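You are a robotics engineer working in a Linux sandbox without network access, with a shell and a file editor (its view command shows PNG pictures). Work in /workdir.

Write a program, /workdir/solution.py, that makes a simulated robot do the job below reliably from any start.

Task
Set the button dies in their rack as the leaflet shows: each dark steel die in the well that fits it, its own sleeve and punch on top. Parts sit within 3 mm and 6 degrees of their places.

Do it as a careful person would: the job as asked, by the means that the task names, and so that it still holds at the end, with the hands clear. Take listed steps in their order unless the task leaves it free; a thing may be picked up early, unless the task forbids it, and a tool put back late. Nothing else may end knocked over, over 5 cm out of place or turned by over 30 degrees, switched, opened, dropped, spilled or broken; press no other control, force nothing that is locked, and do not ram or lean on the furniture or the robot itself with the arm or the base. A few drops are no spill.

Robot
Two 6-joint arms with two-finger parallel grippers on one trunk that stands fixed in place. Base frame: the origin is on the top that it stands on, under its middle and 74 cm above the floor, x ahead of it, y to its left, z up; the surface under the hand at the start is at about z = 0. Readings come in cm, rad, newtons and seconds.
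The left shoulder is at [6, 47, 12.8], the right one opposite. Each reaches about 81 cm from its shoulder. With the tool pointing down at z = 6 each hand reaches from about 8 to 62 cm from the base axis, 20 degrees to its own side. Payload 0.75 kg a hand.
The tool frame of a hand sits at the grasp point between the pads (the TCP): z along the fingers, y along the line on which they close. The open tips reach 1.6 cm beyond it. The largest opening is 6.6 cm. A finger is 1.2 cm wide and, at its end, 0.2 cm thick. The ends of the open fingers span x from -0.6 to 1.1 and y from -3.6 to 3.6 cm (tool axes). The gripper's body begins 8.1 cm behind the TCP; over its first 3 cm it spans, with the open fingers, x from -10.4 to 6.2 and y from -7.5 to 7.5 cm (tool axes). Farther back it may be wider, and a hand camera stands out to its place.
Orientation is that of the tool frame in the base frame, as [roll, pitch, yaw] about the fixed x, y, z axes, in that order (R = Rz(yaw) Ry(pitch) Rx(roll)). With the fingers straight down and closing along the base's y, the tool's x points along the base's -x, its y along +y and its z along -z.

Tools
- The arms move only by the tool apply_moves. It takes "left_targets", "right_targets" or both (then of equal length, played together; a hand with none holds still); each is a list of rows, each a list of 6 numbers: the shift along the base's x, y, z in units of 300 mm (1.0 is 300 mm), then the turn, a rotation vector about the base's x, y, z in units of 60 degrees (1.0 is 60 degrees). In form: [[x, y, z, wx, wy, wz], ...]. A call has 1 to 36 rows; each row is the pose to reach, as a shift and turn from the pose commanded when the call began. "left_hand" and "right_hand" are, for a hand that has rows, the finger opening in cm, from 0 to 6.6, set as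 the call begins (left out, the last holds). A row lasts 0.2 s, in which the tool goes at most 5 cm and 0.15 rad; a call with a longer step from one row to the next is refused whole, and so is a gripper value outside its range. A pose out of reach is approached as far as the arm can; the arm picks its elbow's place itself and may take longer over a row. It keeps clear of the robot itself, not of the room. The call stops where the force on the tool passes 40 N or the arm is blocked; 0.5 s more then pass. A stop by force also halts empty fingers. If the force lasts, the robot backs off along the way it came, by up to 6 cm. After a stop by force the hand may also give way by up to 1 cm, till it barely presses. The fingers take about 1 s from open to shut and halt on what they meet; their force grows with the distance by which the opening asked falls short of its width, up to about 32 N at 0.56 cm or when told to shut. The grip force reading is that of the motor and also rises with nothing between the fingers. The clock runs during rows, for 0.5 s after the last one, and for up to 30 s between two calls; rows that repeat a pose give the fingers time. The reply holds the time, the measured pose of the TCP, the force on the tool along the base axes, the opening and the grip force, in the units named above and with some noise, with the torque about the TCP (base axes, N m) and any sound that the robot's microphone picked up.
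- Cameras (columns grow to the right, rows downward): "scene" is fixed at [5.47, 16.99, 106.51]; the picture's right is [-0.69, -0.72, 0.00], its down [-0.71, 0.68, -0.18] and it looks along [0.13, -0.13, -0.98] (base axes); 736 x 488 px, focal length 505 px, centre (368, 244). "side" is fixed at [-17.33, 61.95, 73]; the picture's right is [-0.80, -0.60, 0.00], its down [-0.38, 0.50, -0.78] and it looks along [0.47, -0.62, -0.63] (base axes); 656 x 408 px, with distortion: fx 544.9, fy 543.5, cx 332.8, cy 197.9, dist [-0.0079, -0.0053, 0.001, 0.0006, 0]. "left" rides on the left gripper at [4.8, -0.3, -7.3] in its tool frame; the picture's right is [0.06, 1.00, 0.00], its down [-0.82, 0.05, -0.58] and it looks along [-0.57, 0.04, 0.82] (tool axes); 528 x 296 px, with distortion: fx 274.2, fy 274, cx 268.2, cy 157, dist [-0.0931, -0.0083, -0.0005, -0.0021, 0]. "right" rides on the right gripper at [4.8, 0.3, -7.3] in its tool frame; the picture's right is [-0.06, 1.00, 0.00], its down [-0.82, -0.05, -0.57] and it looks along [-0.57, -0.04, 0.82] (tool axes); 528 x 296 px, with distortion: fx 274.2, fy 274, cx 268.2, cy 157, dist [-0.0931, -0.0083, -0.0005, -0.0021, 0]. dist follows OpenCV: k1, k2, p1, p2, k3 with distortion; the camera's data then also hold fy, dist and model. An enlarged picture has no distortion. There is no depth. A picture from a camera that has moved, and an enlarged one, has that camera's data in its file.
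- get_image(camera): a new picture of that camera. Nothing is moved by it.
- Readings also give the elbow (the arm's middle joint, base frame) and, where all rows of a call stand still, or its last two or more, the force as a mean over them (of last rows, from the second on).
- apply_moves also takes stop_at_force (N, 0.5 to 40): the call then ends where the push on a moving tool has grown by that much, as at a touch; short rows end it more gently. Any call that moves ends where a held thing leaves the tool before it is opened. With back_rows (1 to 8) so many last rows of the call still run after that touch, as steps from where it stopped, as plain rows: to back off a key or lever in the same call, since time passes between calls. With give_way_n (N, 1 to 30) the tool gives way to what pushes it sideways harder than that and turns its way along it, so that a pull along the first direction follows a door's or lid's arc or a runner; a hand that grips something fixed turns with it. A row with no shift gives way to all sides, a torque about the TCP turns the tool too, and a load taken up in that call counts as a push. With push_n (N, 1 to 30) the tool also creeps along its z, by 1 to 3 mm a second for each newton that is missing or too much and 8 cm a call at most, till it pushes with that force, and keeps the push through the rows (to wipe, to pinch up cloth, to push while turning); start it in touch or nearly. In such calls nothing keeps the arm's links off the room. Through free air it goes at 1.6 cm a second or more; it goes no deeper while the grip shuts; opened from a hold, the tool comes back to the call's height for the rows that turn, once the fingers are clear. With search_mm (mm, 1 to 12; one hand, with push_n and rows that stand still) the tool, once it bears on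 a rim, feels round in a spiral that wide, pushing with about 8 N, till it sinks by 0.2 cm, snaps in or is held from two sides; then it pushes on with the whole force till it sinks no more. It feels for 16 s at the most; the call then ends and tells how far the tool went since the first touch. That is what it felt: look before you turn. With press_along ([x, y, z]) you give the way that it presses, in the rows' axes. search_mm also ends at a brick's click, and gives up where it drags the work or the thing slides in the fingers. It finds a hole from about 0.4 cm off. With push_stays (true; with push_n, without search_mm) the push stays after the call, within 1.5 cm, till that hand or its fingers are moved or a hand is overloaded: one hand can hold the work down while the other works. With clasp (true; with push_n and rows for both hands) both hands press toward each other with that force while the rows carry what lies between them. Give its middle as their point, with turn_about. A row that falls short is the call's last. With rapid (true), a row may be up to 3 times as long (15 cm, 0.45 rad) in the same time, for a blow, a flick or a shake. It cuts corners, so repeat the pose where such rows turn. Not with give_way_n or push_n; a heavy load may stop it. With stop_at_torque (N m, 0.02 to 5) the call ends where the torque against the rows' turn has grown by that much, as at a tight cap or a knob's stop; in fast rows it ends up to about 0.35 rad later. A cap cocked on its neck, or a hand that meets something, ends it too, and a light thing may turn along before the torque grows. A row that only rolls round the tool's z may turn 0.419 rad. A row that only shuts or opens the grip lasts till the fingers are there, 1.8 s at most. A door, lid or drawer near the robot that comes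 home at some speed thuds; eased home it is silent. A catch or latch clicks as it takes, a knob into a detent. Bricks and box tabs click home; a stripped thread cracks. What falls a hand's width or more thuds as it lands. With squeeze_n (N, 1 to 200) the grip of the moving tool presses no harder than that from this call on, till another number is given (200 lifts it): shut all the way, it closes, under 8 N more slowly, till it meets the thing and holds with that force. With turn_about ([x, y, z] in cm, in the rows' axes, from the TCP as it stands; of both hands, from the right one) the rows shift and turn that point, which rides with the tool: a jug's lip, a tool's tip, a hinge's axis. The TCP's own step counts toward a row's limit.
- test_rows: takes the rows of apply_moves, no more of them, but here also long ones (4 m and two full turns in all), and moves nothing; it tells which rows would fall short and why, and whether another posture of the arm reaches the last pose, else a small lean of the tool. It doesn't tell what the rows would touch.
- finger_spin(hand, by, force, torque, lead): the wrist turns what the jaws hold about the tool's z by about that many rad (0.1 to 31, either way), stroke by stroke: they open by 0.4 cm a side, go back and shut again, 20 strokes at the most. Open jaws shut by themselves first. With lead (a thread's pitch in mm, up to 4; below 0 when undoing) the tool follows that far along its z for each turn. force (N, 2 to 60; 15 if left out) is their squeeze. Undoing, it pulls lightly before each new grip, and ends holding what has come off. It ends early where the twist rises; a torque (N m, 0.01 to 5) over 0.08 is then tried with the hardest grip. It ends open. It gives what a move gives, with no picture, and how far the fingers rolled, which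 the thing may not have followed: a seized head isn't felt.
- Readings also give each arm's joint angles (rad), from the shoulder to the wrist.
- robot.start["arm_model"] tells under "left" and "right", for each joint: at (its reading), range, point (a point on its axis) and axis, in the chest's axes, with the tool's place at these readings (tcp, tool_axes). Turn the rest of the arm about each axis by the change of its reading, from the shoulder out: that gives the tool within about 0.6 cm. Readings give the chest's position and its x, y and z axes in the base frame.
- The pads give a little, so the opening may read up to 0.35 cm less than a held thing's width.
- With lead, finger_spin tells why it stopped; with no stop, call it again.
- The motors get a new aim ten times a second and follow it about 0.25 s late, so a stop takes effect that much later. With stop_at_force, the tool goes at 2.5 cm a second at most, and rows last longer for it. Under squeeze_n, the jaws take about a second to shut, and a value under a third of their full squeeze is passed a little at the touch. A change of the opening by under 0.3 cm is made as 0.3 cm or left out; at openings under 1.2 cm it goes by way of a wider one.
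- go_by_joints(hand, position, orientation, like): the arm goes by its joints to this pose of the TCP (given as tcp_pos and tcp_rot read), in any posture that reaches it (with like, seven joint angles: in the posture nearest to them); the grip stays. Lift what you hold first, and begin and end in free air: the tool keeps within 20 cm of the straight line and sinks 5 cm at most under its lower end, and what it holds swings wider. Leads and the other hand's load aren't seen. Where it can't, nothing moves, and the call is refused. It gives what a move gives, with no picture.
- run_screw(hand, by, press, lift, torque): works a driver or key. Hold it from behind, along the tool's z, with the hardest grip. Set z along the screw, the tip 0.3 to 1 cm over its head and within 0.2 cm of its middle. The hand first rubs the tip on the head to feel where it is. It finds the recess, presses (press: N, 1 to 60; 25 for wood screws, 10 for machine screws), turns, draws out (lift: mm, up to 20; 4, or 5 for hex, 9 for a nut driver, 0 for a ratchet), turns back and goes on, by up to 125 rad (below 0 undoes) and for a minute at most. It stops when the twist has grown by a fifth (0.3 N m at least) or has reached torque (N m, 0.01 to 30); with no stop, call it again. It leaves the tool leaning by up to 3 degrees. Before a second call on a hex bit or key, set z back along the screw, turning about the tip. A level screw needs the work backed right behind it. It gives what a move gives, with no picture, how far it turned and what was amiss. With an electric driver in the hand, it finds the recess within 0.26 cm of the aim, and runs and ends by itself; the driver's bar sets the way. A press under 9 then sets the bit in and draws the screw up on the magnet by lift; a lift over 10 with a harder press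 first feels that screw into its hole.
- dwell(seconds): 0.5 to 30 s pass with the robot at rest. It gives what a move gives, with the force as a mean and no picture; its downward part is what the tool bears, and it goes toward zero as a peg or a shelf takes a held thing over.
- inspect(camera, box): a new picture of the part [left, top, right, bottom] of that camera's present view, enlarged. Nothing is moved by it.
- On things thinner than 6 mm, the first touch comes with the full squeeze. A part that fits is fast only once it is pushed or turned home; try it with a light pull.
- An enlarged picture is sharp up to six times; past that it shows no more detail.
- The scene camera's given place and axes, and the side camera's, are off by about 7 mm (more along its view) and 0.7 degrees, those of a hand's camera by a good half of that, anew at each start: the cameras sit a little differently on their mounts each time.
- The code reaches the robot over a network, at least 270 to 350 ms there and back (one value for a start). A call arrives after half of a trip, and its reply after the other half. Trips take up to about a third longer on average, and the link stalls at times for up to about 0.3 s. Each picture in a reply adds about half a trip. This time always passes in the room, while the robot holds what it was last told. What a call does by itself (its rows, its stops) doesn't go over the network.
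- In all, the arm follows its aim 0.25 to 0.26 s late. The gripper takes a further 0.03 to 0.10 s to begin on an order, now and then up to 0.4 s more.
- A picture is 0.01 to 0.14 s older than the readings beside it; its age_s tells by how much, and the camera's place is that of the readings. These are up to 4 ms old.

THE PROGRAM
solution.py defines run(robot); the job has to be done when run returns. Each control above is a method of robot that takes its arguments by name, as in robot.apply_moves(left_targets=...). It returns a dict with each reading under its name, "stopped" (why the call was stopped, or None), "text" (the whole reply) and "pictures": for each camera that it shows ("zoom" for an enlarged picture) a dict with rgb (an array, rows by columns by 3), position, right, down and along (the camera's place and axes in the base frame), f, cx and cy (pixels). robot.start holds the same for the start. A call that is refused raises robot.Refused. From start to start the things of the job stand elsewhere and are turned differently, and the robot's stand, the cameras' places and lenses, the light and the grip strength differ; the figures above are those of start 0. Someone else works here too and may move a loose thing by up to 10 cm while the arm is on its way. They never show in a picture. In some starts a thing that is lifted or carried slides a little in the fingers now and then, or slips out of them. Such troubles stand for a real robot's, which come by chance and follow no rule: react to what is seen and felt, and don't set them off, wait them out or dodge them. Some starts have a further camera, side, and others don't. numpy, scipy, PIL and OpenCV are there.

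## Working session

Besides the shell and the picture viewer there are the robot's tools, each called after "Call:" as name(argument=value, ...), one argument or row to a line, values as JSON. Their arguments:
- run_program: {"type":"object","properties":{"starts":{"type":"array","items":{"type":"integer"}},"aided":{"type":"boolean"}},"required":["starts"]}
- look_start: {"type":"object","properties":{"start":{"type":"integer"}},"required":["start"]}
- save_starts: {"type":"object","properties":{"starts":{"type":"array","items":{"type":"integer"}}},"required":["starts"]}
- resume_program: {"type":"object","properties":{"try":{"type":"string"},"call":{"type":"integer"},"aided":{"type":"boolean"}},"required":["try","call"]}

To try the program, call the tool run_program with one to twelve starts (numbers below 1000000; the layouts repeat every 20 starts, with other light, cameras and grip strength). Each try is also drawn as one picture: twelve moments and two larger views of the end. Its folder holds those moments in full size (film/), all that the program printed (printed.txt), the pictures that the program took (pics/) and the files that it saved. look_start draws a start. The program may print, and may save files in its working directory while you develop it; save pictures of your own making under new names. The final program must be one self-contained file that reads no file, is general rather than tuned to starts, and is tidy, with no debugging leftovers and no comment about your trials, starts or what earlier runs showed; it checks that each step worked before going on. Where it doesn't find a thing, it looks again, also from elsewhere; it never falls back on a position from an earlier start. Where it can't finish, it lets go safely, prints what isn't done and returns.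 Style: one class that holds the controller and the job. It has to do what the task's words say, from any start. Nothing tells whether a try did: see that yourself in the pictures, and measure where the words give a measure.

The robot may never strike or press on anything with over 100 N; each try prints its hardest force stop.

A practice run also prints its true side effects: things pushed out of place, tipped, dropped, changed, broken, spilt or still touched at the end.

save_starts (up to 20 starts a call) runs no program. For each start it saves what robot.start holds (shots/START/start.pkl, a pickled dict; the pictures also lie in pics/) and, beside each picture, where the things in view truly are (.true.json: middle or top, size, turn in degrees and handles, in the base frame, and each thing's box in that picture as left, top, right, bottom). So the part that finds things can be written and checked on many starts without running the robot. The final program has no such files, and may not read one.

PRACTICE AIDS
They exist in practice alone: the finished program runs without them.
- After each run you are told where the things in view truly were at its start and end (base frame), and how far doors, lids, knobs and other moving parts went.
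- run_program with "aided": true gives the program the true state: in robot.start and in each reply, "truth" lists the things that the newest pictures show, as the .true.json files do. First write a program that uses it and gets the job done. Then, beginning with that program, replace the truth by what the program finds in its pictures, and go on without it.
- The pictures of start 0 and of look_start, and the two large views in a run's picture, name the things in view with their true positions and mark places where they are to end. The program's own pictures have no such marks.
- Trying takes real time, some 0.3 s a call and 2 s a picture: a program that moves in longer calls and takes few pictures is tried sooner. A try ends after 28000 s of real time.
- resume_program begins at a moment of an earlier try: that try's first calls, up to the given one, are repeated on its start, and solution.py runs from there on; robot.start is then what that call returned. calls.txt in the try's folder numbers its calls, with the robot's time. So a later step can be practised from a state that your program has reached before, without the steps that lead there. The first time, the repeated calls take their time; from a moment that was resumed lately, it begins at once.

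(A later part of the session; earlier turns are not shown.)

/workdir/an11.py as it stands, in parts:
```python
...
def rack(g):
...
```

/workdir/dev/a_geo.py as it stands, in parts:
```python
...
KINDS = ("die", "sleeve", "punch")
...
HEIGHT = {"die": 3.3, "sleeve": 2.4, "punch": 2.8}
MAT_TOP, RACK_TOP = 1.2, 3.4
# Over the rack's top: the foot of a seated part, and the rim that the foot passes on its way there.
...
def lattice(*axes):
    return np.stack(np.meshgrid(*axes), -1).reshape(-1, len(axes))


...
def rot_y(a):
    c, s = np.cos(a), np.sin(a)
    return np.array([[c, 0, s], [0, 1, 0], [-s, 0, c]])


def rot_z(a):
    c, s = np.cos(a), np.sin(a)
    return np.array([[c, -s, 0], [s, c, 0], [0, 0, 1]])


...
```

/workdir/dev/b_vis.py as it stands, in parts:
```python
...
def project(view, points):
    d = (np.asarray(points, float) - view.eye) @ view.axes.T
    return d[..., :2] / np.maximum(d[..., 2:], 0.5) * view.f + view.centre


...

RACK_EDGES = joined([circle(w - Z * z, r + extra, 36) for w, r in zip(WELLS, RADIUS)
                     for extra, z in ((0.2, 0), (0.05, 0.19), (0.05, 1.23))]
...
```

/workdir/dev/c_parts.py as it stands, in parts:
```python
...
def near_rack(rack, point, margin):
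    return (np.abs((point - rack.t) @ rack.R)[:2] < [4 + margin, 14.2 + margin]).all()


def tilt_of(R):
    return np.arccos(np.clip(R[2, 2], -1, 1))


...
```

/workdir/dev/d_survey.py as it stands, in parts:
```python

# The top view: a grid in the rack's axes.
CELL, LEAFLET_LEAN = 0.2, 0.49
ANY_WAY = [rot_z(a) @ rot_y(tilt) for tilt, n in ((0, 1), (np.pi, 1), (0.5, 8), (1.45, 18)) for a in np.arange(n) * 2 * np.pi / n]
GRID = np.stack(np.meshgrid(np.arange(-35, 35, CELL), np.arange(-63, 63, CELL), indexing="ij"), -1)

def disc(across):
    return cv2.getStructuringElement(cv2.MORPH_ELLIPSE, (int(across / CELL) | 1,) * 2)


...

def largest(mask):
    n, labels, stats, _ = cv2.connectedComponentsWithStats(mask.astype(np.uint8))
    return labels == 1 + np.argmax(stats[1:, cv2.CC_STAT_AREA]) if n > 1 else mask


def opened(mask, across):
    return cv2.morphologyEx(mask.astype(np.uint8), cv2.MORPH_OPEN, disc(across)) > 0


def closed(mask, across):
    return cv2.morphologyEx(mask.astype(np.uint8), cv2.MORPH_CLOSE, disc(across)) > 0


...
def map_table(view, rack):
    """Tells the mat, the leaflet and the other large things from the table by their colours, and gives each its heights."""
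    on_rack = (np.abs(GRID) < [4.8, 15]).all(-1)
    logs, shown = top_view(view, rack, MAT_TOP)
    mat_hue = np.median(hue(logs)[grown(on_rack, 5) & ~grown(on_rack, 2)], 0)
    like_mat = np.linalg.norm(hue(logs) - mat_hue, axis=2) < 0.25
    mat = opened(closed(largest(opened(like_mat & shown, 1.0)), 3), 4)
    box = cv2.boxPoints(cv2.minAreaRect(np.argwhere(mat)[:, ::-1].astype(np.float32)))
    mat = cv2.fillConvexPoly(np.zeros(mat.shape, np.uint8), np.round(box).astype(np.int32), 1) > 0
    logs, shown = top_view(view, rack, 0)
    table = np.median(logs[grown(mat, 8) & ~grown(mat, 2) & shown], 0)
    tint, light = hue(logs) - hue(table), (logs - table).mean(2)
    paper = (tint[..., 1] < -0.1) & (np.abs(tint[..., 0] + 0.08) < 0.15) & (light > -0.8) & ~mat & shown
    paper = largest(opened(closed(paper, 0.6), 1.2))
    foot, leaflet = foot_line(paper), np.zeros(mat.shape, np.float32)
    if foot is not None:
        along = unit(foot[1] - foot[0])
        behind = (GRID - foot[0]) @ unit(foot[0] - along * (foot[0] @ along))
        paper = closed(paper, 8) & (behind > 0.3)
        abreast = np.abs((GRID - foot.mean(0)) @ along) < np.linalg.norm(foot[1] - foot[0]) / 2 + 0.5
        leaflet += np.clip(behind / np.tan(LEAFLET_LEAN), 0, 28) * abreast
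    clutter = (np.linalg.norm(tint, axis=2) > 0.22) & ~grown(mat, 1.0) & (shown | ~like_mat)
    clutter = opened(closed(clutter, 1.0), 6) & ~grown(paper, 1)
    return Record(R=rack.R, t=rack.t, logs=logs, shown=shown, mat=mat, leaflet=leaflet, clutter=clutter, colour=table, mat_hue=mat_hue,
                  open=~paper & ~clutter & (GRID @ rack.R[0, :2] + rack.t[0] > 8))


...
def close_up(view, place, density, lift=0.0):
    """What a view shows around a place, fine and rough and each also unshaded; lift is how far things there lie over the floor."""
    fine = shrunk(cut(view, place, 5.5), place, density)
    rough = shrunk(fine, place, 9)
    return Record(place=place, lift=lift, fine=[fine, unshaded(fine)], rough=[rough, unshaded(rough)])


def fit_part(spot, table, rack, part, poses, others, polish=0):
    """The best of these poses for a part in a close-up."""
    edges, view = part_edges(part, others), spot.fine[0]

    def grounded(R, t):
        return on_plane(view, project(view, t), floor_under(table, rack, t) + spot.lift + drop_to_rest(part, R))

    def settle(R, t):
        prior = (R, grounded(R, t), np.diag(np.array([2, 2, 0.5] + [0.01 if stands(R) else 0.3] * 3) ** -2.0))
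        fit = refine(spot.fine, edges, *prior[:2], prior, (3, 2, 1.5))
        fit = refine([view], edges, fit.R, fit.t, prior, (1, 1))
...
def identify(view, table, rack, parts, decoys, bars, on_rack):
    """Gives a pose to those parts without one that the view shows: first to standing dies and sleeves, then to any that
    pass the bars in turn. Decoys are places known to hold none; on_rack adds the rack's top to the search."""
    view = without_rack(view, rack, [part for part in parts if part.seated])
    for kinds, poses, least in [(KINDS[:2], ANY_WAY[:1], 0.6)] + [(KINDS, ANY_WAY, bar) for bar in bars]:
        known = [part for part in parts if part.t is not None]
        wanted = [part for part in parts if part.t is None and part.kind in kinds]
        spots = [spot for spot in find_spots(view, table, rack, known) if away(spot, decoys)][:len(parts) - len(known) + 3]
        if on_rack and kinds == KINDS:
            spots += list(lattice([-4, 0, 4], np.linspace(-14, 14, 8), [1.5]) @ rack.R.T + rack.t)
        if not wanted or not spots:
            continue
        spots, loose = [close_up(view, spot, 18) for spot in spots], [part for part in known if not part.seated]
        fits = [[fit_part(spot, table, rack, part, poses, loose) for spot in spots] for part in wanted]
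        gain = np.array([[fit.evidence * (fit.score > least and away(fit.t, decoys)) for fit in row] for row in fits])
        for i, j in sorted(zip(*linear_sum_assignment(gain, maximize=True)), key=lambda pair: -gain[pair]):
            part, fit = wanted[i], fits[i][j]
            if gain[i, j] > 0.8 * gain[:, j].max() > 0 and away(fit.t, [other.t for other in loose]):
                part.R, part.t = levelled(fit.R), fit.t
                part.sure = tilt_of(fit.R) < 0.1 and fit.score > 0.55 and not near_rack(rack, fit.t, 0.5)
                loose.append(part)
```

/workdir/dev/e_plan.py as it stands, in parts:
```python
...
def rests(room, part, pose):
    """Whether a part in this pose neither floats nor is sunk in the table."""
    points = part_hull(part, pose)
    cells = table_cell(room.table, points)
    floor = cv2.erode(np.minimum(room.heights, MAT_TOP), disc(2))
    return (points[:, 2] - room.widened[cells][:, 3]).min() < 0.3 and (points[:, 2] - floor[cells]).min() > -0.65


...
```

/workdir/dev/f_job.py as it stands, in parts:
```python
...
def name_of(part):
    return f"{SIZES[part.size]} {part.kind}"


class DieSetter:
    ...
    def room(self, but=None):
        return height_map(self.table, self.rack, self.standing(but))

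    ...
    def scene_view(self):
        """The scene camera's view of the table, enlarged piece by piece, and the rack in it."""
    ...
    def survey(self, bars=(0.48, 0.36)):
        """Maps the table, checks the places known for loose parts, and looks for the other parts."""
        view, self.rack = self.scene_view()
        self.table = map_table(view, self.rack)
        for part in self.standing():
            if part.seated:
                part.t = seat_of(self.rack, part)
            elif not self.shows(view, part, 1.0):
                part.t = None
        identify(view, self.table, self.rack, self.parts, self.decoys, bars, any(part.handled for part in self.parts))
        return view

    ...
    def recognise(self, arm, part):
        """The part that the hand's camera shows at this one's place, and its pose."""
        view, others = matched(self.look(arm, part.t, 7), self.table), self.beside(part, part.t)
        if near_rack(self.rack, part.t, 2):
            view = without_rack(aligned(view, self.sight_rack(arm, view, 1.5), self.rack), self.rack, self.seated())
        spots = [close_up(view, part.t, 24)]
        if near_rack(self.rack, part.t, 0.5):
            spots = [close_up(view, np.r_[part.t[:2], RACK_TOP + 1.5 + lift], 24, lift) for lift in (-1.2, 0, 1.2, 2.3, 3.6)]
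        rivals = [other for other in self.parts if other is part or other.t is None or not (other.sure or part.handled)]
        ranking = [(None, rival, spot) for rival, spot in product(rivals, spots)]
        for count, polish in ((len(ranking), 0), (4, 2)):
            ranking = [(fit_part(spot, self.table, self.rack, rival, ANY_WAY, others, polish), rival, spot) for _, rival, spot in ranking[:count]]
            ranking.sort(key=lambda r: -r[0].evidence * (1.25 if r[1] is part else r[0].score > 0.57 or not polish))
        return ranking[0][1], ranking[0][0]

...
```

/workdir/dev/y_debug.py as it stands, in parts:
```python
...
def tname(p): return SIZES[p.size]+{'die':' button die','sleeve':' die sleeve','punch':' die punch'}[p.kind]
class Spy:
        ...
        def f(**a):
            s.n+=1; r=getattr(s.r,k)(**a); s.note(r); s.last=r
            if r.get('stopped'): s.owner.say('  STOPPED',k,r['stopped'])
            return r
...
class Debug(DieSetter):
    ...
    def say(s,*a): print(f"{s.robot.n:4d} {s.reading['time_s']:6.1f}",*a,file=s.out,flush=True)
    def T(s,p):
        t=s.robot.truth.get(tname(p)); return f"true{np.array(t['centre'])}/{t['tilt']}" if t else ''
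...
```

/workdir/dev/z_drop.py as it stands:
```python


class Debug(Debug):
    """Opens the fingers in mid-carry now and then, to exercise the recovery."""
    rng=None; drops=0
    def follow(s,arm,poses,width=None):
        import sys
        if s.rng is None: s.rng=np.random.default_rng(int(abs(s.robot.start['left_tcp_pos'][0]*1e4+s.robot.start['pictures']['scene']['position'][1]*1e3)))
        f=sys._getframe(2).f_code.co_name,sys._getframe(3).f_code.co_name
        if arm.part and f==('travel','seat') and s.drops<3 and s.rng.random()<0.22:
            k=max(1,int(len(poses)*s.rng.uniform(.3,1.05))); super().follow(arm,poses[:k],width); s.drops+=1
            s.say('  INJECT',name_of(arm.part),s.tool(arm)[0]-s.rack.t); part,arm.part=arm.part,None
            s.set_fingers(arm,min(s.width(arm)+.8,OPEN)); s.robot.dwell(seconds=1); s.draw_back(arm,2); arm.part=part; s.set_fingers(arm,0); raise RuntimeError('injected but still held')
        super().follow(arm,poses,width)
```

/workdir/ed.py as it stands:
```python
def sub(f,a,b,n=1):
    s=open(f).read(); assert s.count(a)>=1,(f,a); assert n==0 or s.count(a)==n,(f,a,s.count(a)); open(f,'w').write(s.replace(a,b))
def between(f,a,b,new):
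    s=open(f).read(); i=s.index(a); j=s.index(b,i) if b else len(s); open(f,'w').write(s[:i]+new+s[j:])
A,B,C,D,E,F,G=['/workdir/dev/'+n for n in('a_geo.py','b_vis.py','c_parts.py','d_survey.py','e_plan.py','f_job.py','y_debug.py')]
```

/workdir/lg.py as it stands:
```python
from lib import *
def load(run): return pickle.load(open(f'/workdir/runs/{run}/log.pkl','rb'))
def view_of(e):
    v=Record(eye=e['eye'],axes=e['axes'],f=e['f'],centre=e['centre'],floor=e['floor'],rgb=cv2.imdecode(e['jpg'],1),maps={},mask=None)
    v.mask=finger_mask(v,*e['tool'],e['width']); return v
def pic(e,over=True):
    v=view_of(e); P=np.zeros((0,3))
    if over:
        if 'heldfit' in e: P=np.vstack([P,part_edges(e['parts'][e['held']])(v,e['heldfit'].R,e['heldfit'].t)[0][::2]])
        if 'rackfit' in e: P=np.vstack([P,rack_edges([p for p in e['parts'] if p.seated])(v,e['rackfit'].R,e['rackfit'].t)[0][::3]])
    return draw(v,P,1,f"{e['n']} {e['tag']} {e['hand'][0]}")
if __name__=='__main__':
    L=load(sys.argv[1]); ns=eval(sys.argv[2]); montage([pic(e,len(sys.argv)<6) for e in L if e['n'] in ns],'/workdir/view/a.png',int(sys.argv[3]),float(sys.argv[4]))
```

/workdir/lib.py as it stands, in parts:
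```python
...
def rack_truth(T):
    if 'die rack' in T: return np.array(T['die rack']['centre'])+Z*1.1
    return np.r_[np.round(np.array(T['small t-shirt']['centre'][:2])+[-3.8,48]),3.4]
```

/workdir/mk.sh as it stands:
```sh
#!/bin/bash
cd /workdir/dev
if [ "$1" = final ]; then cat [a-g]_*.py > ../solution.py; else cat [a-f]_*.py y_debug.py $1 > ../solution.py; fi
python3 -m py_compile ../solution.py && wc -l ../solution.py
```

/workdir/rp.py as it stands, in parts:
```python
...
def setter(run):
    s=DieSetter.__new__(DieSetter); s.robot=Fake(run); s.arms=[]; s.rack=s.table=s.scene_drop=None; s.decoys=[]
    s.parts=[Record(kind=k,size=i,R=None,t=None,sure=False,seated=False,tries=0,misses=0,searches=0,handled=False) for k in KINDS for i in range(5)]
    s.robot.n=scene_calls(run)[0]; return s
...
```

View /workdir/view/a.png

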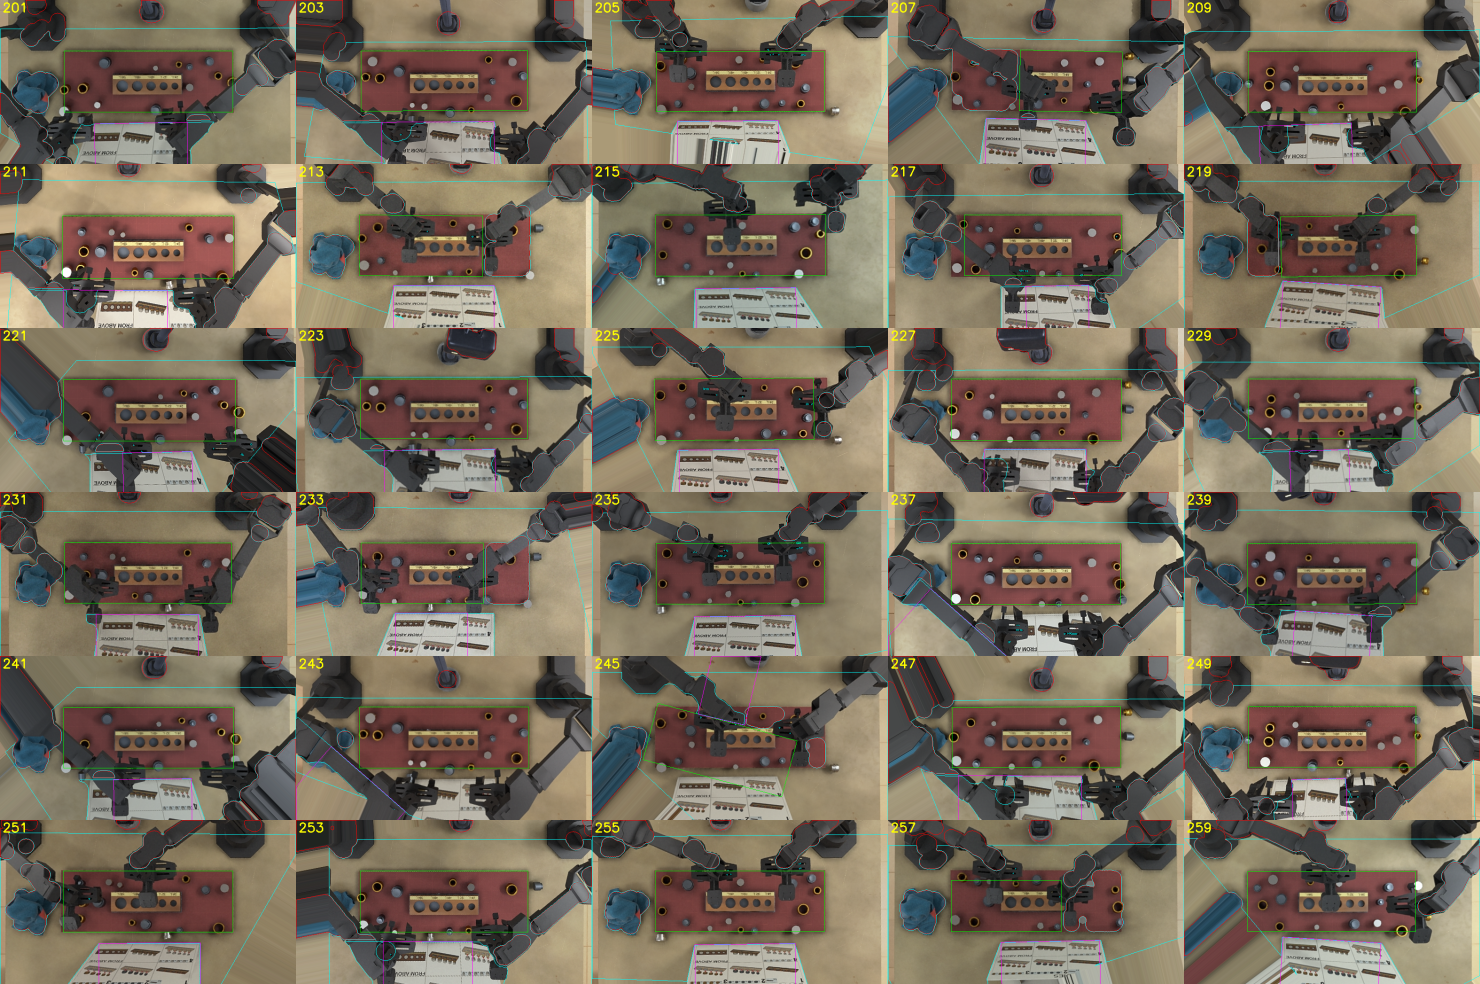

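```bash
cd /workdir; python3 - <<'EOF'
from ed import *
between(D,"def largest","def opened",'''def largest(mask, counted=True):
    """The connected piece of a mask that has the most cells that count."""
    labels = cv2.connectedComponents(mask.astype(np.uint8))[1]
    return mask & (labels == np.bincount(labels[mask & counted], minlength=1).argmax())


''')
sub(D,"paper = largest(opened(closed(paper, 0.6), 1.2))","paper = largest(opened(closed(paper, 0.6), 1.2), light > 0)")
EOF
cat > t17.py <<'EOF'
from rp import *
cv2.setNumThreads(1)
for run in sorted(p.split('/')[-1] for p in glob.glob('runs/'+sys.argv[1])):
    L=load(run); E=[e for e in L if e['tag'] in('recognise','examine') and eval(sys.argv[2])]
    if not E: continue
    s=setter(run); view,s.rack=s.scene_view(); s.table=map_table(view,s.rack); off=s.rack.t-rack_truth(L[0]['truth'])
    for e in E:
        s.rack=e['rack']; s.parts=e['parts']; t0=time.time()
        for p in s.parts: p.handled=getattr(p,'handled',False)
        part=min((p for p in s.parts if p.t is not None and not p.seated),key=lambda p:np.linalg.norm(p.t-e['point']))
        d,n,t=min([(np.linalg.norm((np.array(t['centre'])+off-e['point'])[:2]),n,t) for n,t in e['truth'].items() if n in NAMES],key=lambda x:x[0])
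        s.look=lambda *a:view_of(e)
        try: p,f=s.recognise(Record(part=None,ready=True),part)
        except RuntimeError as x: print(run[-3:],e['n'],x); continue
        print(run[-3:],e['n'],'%-13s'%name_of(part),'%4.1f'%d,'%-17s'%n,'%3d'%t['tilt'],'|','OK ' if tname(p.kind,p.size)==n else '-- ','%-13s'%name_of(p),'s%.2f e%.1f'%(f.score,f.evidence),f.t-off-t['centre'],'%.0f'%np.degrees(tilt_of(f.R)),'' if rests(s.room(part),p,f) else 'FLOATS','%.0fs'%(time.time()-t0),flush=True)
EOF
(python3 t17.py "018_start119" "True" > o0.txt 2>&1 &); python3 t17.py 018_start115 "e['n']<250"; cat o0.txt
```

```text
115 53 tiny die       0.3 tiny button die     0 | OK  tiny die      s0.73 e4.2 [-0.1   0.09 -0.19] 0  8s
115 99 large die      0.7 large button die  103 | OK  large die     s0.61 e5.1 [ 0.01  0.46 -1.  ] 90  8s
115 112 large die      0.2 giant die punch    79 | --  large die     s0.50 e4.3 [-0.56  0.11  1.23] 100  3s
115 116 large die      0.5 giant die punch    79 | --  large die     s0.54 e4.8 [-3.39 -0.5   1.36] 103  3s
115 120 large die      3.4 giant die punch    79 | --  small punch   s0.63 e4.1 [-1.3  -0.02 -0.47] 78  3s
115 123 large die      0.1 small die punch     0 | --  large die     s0.43 e2.2 [-1.98 -1.98  1.35] 92  2s
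115 126 large die      0.1 small die punch     0 | --  large die     s0.43 e3.7 [-2.66 -2.1   1.39] 83  2s
115 151 large die      9.5 large die punch     0 | --  large die     s0.00 e0.0 [ 7.02  6.37 -0.45] 0  2s
115 153 large die      9.5 large die punch     0 | --  large die     s0.00 e0.0 [ 7.02  6.37 -0.45] 0  2s
115 177 large die     10.5 tiny die sleeve     0 | --  large die     s0.39 e0.4 [0.06 9.86 1.  ] 97  2s
115 179 large die     10.5 tiny die sleeve     0 | --  large die     s0.59 e4.7 [ 6.13 11.    0.01] 150  2s
115 184 large die     12.6 tiny die sleeve     0 | --  large die     s0.49 e4.0 [ 6.55 12.09 -0.76] 84 FLOATS 2s
115 187 large die     12.6 tiny die sleeve     0 | --  large die     s0.46 e1.7 [ 7.04 10.7   0.35] 83  1s
115 212 large die      9.6 tiny die sleeve     0 | --  large die     s0.43 e1.3 [-0.09  8.06  1.17] 98  2s
115 214 large die      9.6 tiny die sleeve     0 | --  large die     s0.45 e2.7 [ 2.16  5.99 -0.27] 62  2s
115 241 large die     21.3 medium die sleeve   0 | --  large die     s0.48 e5.5 [ -7.86 -20.44  -0.65] 82 FLOATS 2s
115 243 large die     21.3 medium die sleeve   0 | --  large die     s0.35 e0.4 [ -5.17 -20.08  -0.99] 166 FLOATS 2s
119 150 small sleeve   0.2 small die sleeve   90 | OK  small sleeve  s0.74 e10.7 [-0.11  0.05 -0.07] 93  2s
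119 383 small punch    0.1 small die punch     0 | OK  small punch   s0.74 e10.0 [0.03 0.1  0.41] 0  8s
119 471 giant punch    0.4 large button die    0 | --  giant punch   s0.54 e3.7 [-2.64 -2.09  2.47] 92  8s
119 473 giant punch    3.7 large button die    0 | --  giant punch   s0.54 e3.3 [-3.13 -2.74  1.5 ] 89  7s
119 477 giant punch    4.0 large button die    0 | --  giant punch   s0.64 e7.1 [-0.36 -5.98  5.06] 34  7s
```

```bash
cd /workdir; python3 - <<'EOF'
from ed import *
between(D,"ANY_WAY = [","GRID =",'''# The ways in which a part can rest on the table, and the further ones when it has fallen into the rack.
ANY_WAY, ASKEW = ([rot_z(a) @ rot_y(tilt) for tilt, n in tilts for a in np.arange(n) * 2 * np.pi / n]
                  for tilts in (((0, 1), (np.pi, 1), (0.5, 8), (1.45, 18)), ((0.25, 6), (0.75, 14), (1.05, 16), (1.85, 18), (2.3, 14))))
''')
sub(D,"# The top view: a grid in the rack's axes.\nCELL, LEAFLET_LEAN = 0.2, 0.49\n","")
sub(D,"GRID = np.stack","# The top view: a grid in the rack's axes.\nCELL = 0.2\nGRID = np.stack")
sub(C,"RACK_EDGES = joined","RACK_EDGES = joined")
sub(A,"MAT_TOP, RACK_TOP = 1.2, 3.4","MAT_TOP, RACK_TOP, LEAFLET_LEAN = 1.2, 3.4, 0.49")
sub(E,"floor = cv2.erode(np.minimum(room.heights, MAT_TOP), disc(2))","floor = cv2.erode(np.maximum(np.minimum(room.heights, MAT_TOP), room.table.leaflet), disc(2))")
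sub(F,"        spots = [close_up(view, part.t, 24)]\n","        poses, spots = ANY_WAY, [close_up(view, part.t, 24)]\n")
sub(F,"            spots = [close_up(view, np.r_","            poses = ANY_WAY + ASKEW\n            spots = [close_up(view, np.r_")
sub(F,"rival, ANY_WAY, others, polish)","rival, poses, others, polish)")
EOF
(python3 t17.py "018_start1[1][3469]" "near_rack(e['rack'],e['point'],.5)" > o0.txt 2>&1;  python3 t17.py "017_start10[3467]" "e['point'][0]-e['rack'].t[0]>11" >> o0.txt 2>&1 ) & python3 t17.py "018_start1[23]?" "near_rack(e['rack'],e['point'],.5)";python3 t17.py 018_start115 "e['n'] in (99,179,385)"; wait; cat o0.txt
```

```text
Traceback (most recent call last):
  File "/workdir/t17.py", line 6, in <module>
    s=setter(run); view,s.rack=s.scene_view(); s.table=map_table(view,s.rack); off=s.rack.t-rack_truth(L[0]['truth'])
                                                       ~~~~~~~~~^^^^^^^^^^^^^
  File "/workdir/dev/d_survey.py", line 98, in map_table
    leaflet += np.clip(behind / np.tan(LEAFLET_LEAN), 0, 28) * abreast
                                       ^^^^^^^^^^^^
NameError: name 'LEAFLET_LEAN' is not defined
Traceback (most recent call last):
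  File "/workdir/t17.py", line 6, in <module>
    s=setter(run); view,s.rack=s.scene_view(); s.table=map_table(view,s.rack); off=s.rack.t-rack_truth(L[0]['truth'])
                                                       ~~~~~~~~~^^^^^^^^^^^^^
  File "/workdir/dev/d_survey.py", line 98, in map_table
    leaflet += np.clip(behind / np.tan(LEAFLET_LEAN), 0, 28) * abreast
                                       ^^^^^^^^^^^^
NameError: name 'LEAFLET_LEAN' is not definedTraceback (most recent call last):
  File "<stdin>", line 8, in <module>
  File "/workdir/ed.py", line 2, in sub
    s=open(f).read(); assert s.count(a)>=1,(f,a); assert n==0 or s.count(a)==n,(f,a,s.count(a)); open(f,'w').write(s.replace(a,b))
                             ^^^^^^^^^^^^^
AssertionError: ('/workdir/dev/c_parts.py', 'RACK_EDGES = joined')
Traceback (most recent call last):
  File "/workdir/t17.py", line 6, in <module>
    s=setter(run); view,s.rack=s.scene_view(); s.table=map_table(view,s.rack); off=s.rack.t-rack_truth(L[0]['truth'])
                                                       ~~~~~~~~~^^^^^^^^^^^^^
  File "/workdir/dev/d_survey.py", line 98, in map_table
    leaflet += np.clip(behind / np.tan(LEAFLET_LEAN), 0, 28) * abreast
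                                       ^^^^^^^^^^^^
NameError: name 'LEAFLET_LEAN' is not defined
Traceback (most recent call last):
  File "/workdir/t17.py", line 6, in <module>
    s=setter(run); view,s.rack=s.scene_view(); s.table=map_table(view,s.rack); off=s.rack.t-rack_truth(L[0]['truth'])
                                                       ~~~~~~~~~^^^^^^^^^^^^^
  File "/workdir/dev/d_survey.py", line 98, in map_table
    leaflet += np.clip(behind / np.tan(LEAFLET_LEAN), 0, 28) * abreast
                                       ^^^^^^^^^^^^
NameError: name 'LEAFLET_LEAN' is not defined
```

```bash
cd /workdir; python3 - <<'EOF'
from ed import *
sub(A,"MAT_TOP, RACK_TOP = 1.2, 3.4","MAT_TOP, RACK_TOP, LEAFLET_LEAN = 1.2, 3.4, 0.49")
sub(E,"floor = cv2.erode(np.minimum(room.heights, MAT_TOP), disc(2))","floor = cv2.erode(np.maximum(np.minimum(room.heights, MAT_TOP), room.table.leaflet), disc(2))")
sub(F,"        spots = [close_up(view, part.t, 24)]\n","        poses, spots = ANY_WAY, [close_up(view, part.t, 24)]\n")
sub(F,"            spots = [close_up(view, np.r_","            poses = ANY_WAY + ASKEW\n            spots = [close_up(view, np.r_")
sub(F,"rival, ANY_WAY, others, polish)","rival, poses, others, polish)")
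EOF
(python3 t17.py "018_start1[1][3469]" "near_rack(e['rack'],e['point'],.5)" > o0.txt 2>&1;  python3 t17.py "017_start10[3467]" "e['point'][0]-e['rack'].t[0]>11" >> o0.txt 2>&1 ) & python3 t17.py "018_start1[23]?" "near_rack(e['rack'],e['point'],.5)";python3 t17.py 018_start115 "e['n'] in (99,179,385)"; wait; cat o0.txt
```

```text
121 83 medium die     0.3 medium button die   0 | OK  medium die    s0.71 e6.2 [ 0.05 -0.02 -0.12] 0  7s
123 303 medium sleeve  0.0 medium die sleeve  90 | OK  medium sleeve s0.66 e8.5 [0.15 0.01 0.03] 90  8s
126 88 tiny die       0.1 tiny button die     0 | OK  tiny die      s0.59 e8.8 [ 0.04 -0.01 -0.04] 0  10s
128 110 large die      0.3 large button die    0 | OK  large die     s0.75 e7.0 [-0.06  0.01 -0.01] 0  10s
130 141 small die      0.1 small button die   16 | OK  small die     s0.70 e6.6 [-0.04  0.11  0.64] 18  9s
130 168 small die      0.2 small button die    0 | OK  small die     s0.63 e3.6 [-0.17  0.07  0.51] 0  9s
130 260 large sleeve   0.1 large die sleeve   45 | OK  large sleeve  s0.80 e27.3 [ 0.06 -0.05 -0.05] 45  11s
115 99 large die      0.7 large button die  103 | OK  large die     s0.82 e12.1 [ 0.06  0.06 -0.14] 103  11s
115 179 large die     10.5 tiny die sleeve     0 | --  large die     s0.59 e4.7 [ 6.13 11.    0.01] 150 FLOATS 2s
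115 385 giant sleeve   0.1 giant die sleeve   37 | OK  giant sleeve  s0.82 e30.5 [ 0.07  0.07 -0.04] 37  13s
113 129 small die      0.1 small button die    0 | OK  small die     s0.66 e12.3 [0.   0.02 0.11] 0  10s
113 219 giant die      0.1 giant button die    0 | OK  giant die     s0.70 e18.5 [ 0.01 -0.01  0.04] 0  11s
113 287 large die      0.3 large button die    0 | OK  large die     s0.67 e17.7 [ 0.03  0.04 -0.06] 0  12s
114 54 tiny die       0.2 tiny button die     0 | OK  tiny die      s0.68 e10.2 [0.19 0.05 0.25] 0  9s
114 152 giant die      0.2 giant button die    0 | OK  giant die     s0.66 e9.5 [-0.19 -0.01  0.06] 0  11s
114 196 small die      0.4 small button die   27 | OK  small die     s0.70 e8.8 [0.07 0.04 0.02] 28  13s
116 67 tiny die       0.5 tiny button die    48 | OK  tiny die      s0.66 e6.8 [-0.16  0.04  0.32] 50  8s
116 97 tiny die       0.5 tiny button die    51 | OK  tiny die      s0.78 e8.8 [-0.13  0.02  0.15] 52  8s
116 250 small die      0.5 small button die   54 | OK  small die     s0.75 e11.4 [-0.09  0.01  0.05] 54  11s
119 383 small punch    0.1 small die punch     0 | OK  small punch   s0.74 e10.0 [0.03 0.1  0.41] 0  9s
119 471 giant punch    0.4 large button die    0 | --  giant punch   s0.42 e2.0 [-2.29 -1.94  3.47] 86  9s
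119 473 giant punch    3.7 large button die    0 | --  giant punch   s0.54 e3.3 [-3.13 -2.74  1.5 ] 89  8s
119 477 giant punch    4.0 large button die    0 | --  giant punch   s0.84 e11.5 [ 0.22 -6.01  4.3 ] 50  9s
103 97 small die      0.2 small button die   75 | OK  small die     s0.68 e8.7 [-0.05 -0.01 -0.01] 76  2s
104 302 tiny punch     0.1 tiny die punch     92 | OK  tiny punch    s0.75 e4.8 [ 0.15  0.12 -0.11] 94  2s
106 24 tiny die       0.6 tiny button die    90 | OK  tiny die      s0.61 e6.4 [ 0.24  0.11 -0.02] 91  5s
106 40 tiny die       0.1 small button die   72 | OK  small die     s0.71 e10.4 [0.18 0.07 0.04] 72  5s
106 44 tiny die       0.1 small button die   72 | OK  small die     s0.69 e10.0 [0.2  0.07 0.16] 72  5s
106 48 tiny die       0.2 small button die   72 | OK  small die     s0.70 e10.0 [0.19 0.09 0.08] 72  5s
106 52 tiny die       0.2 small button die   72 | OK  small die     s0.70 e9.8 [0.2  0.11 0.18] 72  5s
106 56 tiny die       0.2 small button die   72 | OK  small die     s0.72 e10.5 [0.17 0.09 0.06] 72  5s
```

```bash
cd /workdir; python3 - <<'EOF'
from ed import *
sub(D,'''def fit_part(spot, table, rack, part, poses, others, polish=0):
    """The best of these poses for a part in a close-up."""
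''','''def fit_part(spot, table, rack, part, others, upright=False, polish=0):
    """The pose in which a part best explains a close-up."""
    poses = ANY_WAY[:1] if upright else ANY_WAY + ASKEW * bool(near_rack(rack, spot.place, 0.5))
''')
sub(D,"    for kinds, poses, least in [(KINDS[:2], ANY_WAY[:1], 0.6)] + [(KINDS, ANY_WAY, bar) for bar in bars]:","    for upright, least in [(True, 0.6)] + [(False, bar) for bar in bars]:")
sub(D,"part.t is None and part.kind in kinds]",'part.t is None and not (upright and part.kind == "punch")]')
sub(D,"        if on_rack and kinds == KINDS:","        if on_rack and not upright:")
sub(D,"lattice([-4, 0, 4], np.linspace(-14, 14, 8), [1.5])","lattice([-3.9, 0, 3.9], np.linspace(-14, 14, 8), [1.5])")
sub(D,"part, poses, loose)","part, loose, upright)")
sub(F,"        poses, spots = ANY_WAY, [close_up(view, part.t, 24)]\n","        spots = [close_up(view, part.t, 24)]\n")
sub(F,"            poses = ANY_WAY + ASKEW\n","")
sub(F,"rival, poses, others, polish)","rival, others, polish=polish)")
sub(F,"any(part.handled for part in self.parts))","any(part.handled and part.t is None for part in self.parts))")
EOF
cat > dev/z_hide.py <<'EOF'


class Debug(Debug):
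    """Blots one part out of the scene camera's view, to exercise the search with the hands' cameras."""
    blot=None
    def scene_view(s):
        view,rack=super().scene_view()
        if s.blot is None:
            r=np.random.default_rng(int(abs(s.robot.start['pictures']['scene']['position'][0]*1e3))); T=s.robot.truth
            c=np.array(T['die rack']['centre']) if 'die rack' in T else rack.t
            names=[tname(p) for p in s.parts if tname(p) in T and np.linalg.norm((np.array(T[tname(p)]['centre'])-c)[:2]/[10,20])>1.1]
            n=names[r.integers(len(names))]; s.blot=np.array(T[n]['centre'])+(rack.t-c)*[1,1,0]; s.say('  HIDE',n,s.blot)
        u,v=project(view,s.blot).astype(int); k=int(3.3*view.f/np.linalg.norm(view.eye-s.blot)); view.rgb[max(v-k,0):v+k,max(u-k,0):u+k]=(42,44,58)
        return view,rack
EOF
sed -i 's/s.drops<3 and s.rng.random()<0.22/s.drops<2 and s.rng.random()<0.04+0.3*(arm.part.kind!="die")/' dev/z_drop.py; ./mk.sh "z_drop.py z_hide.py"
```

```text
1541 ../solution.py
```

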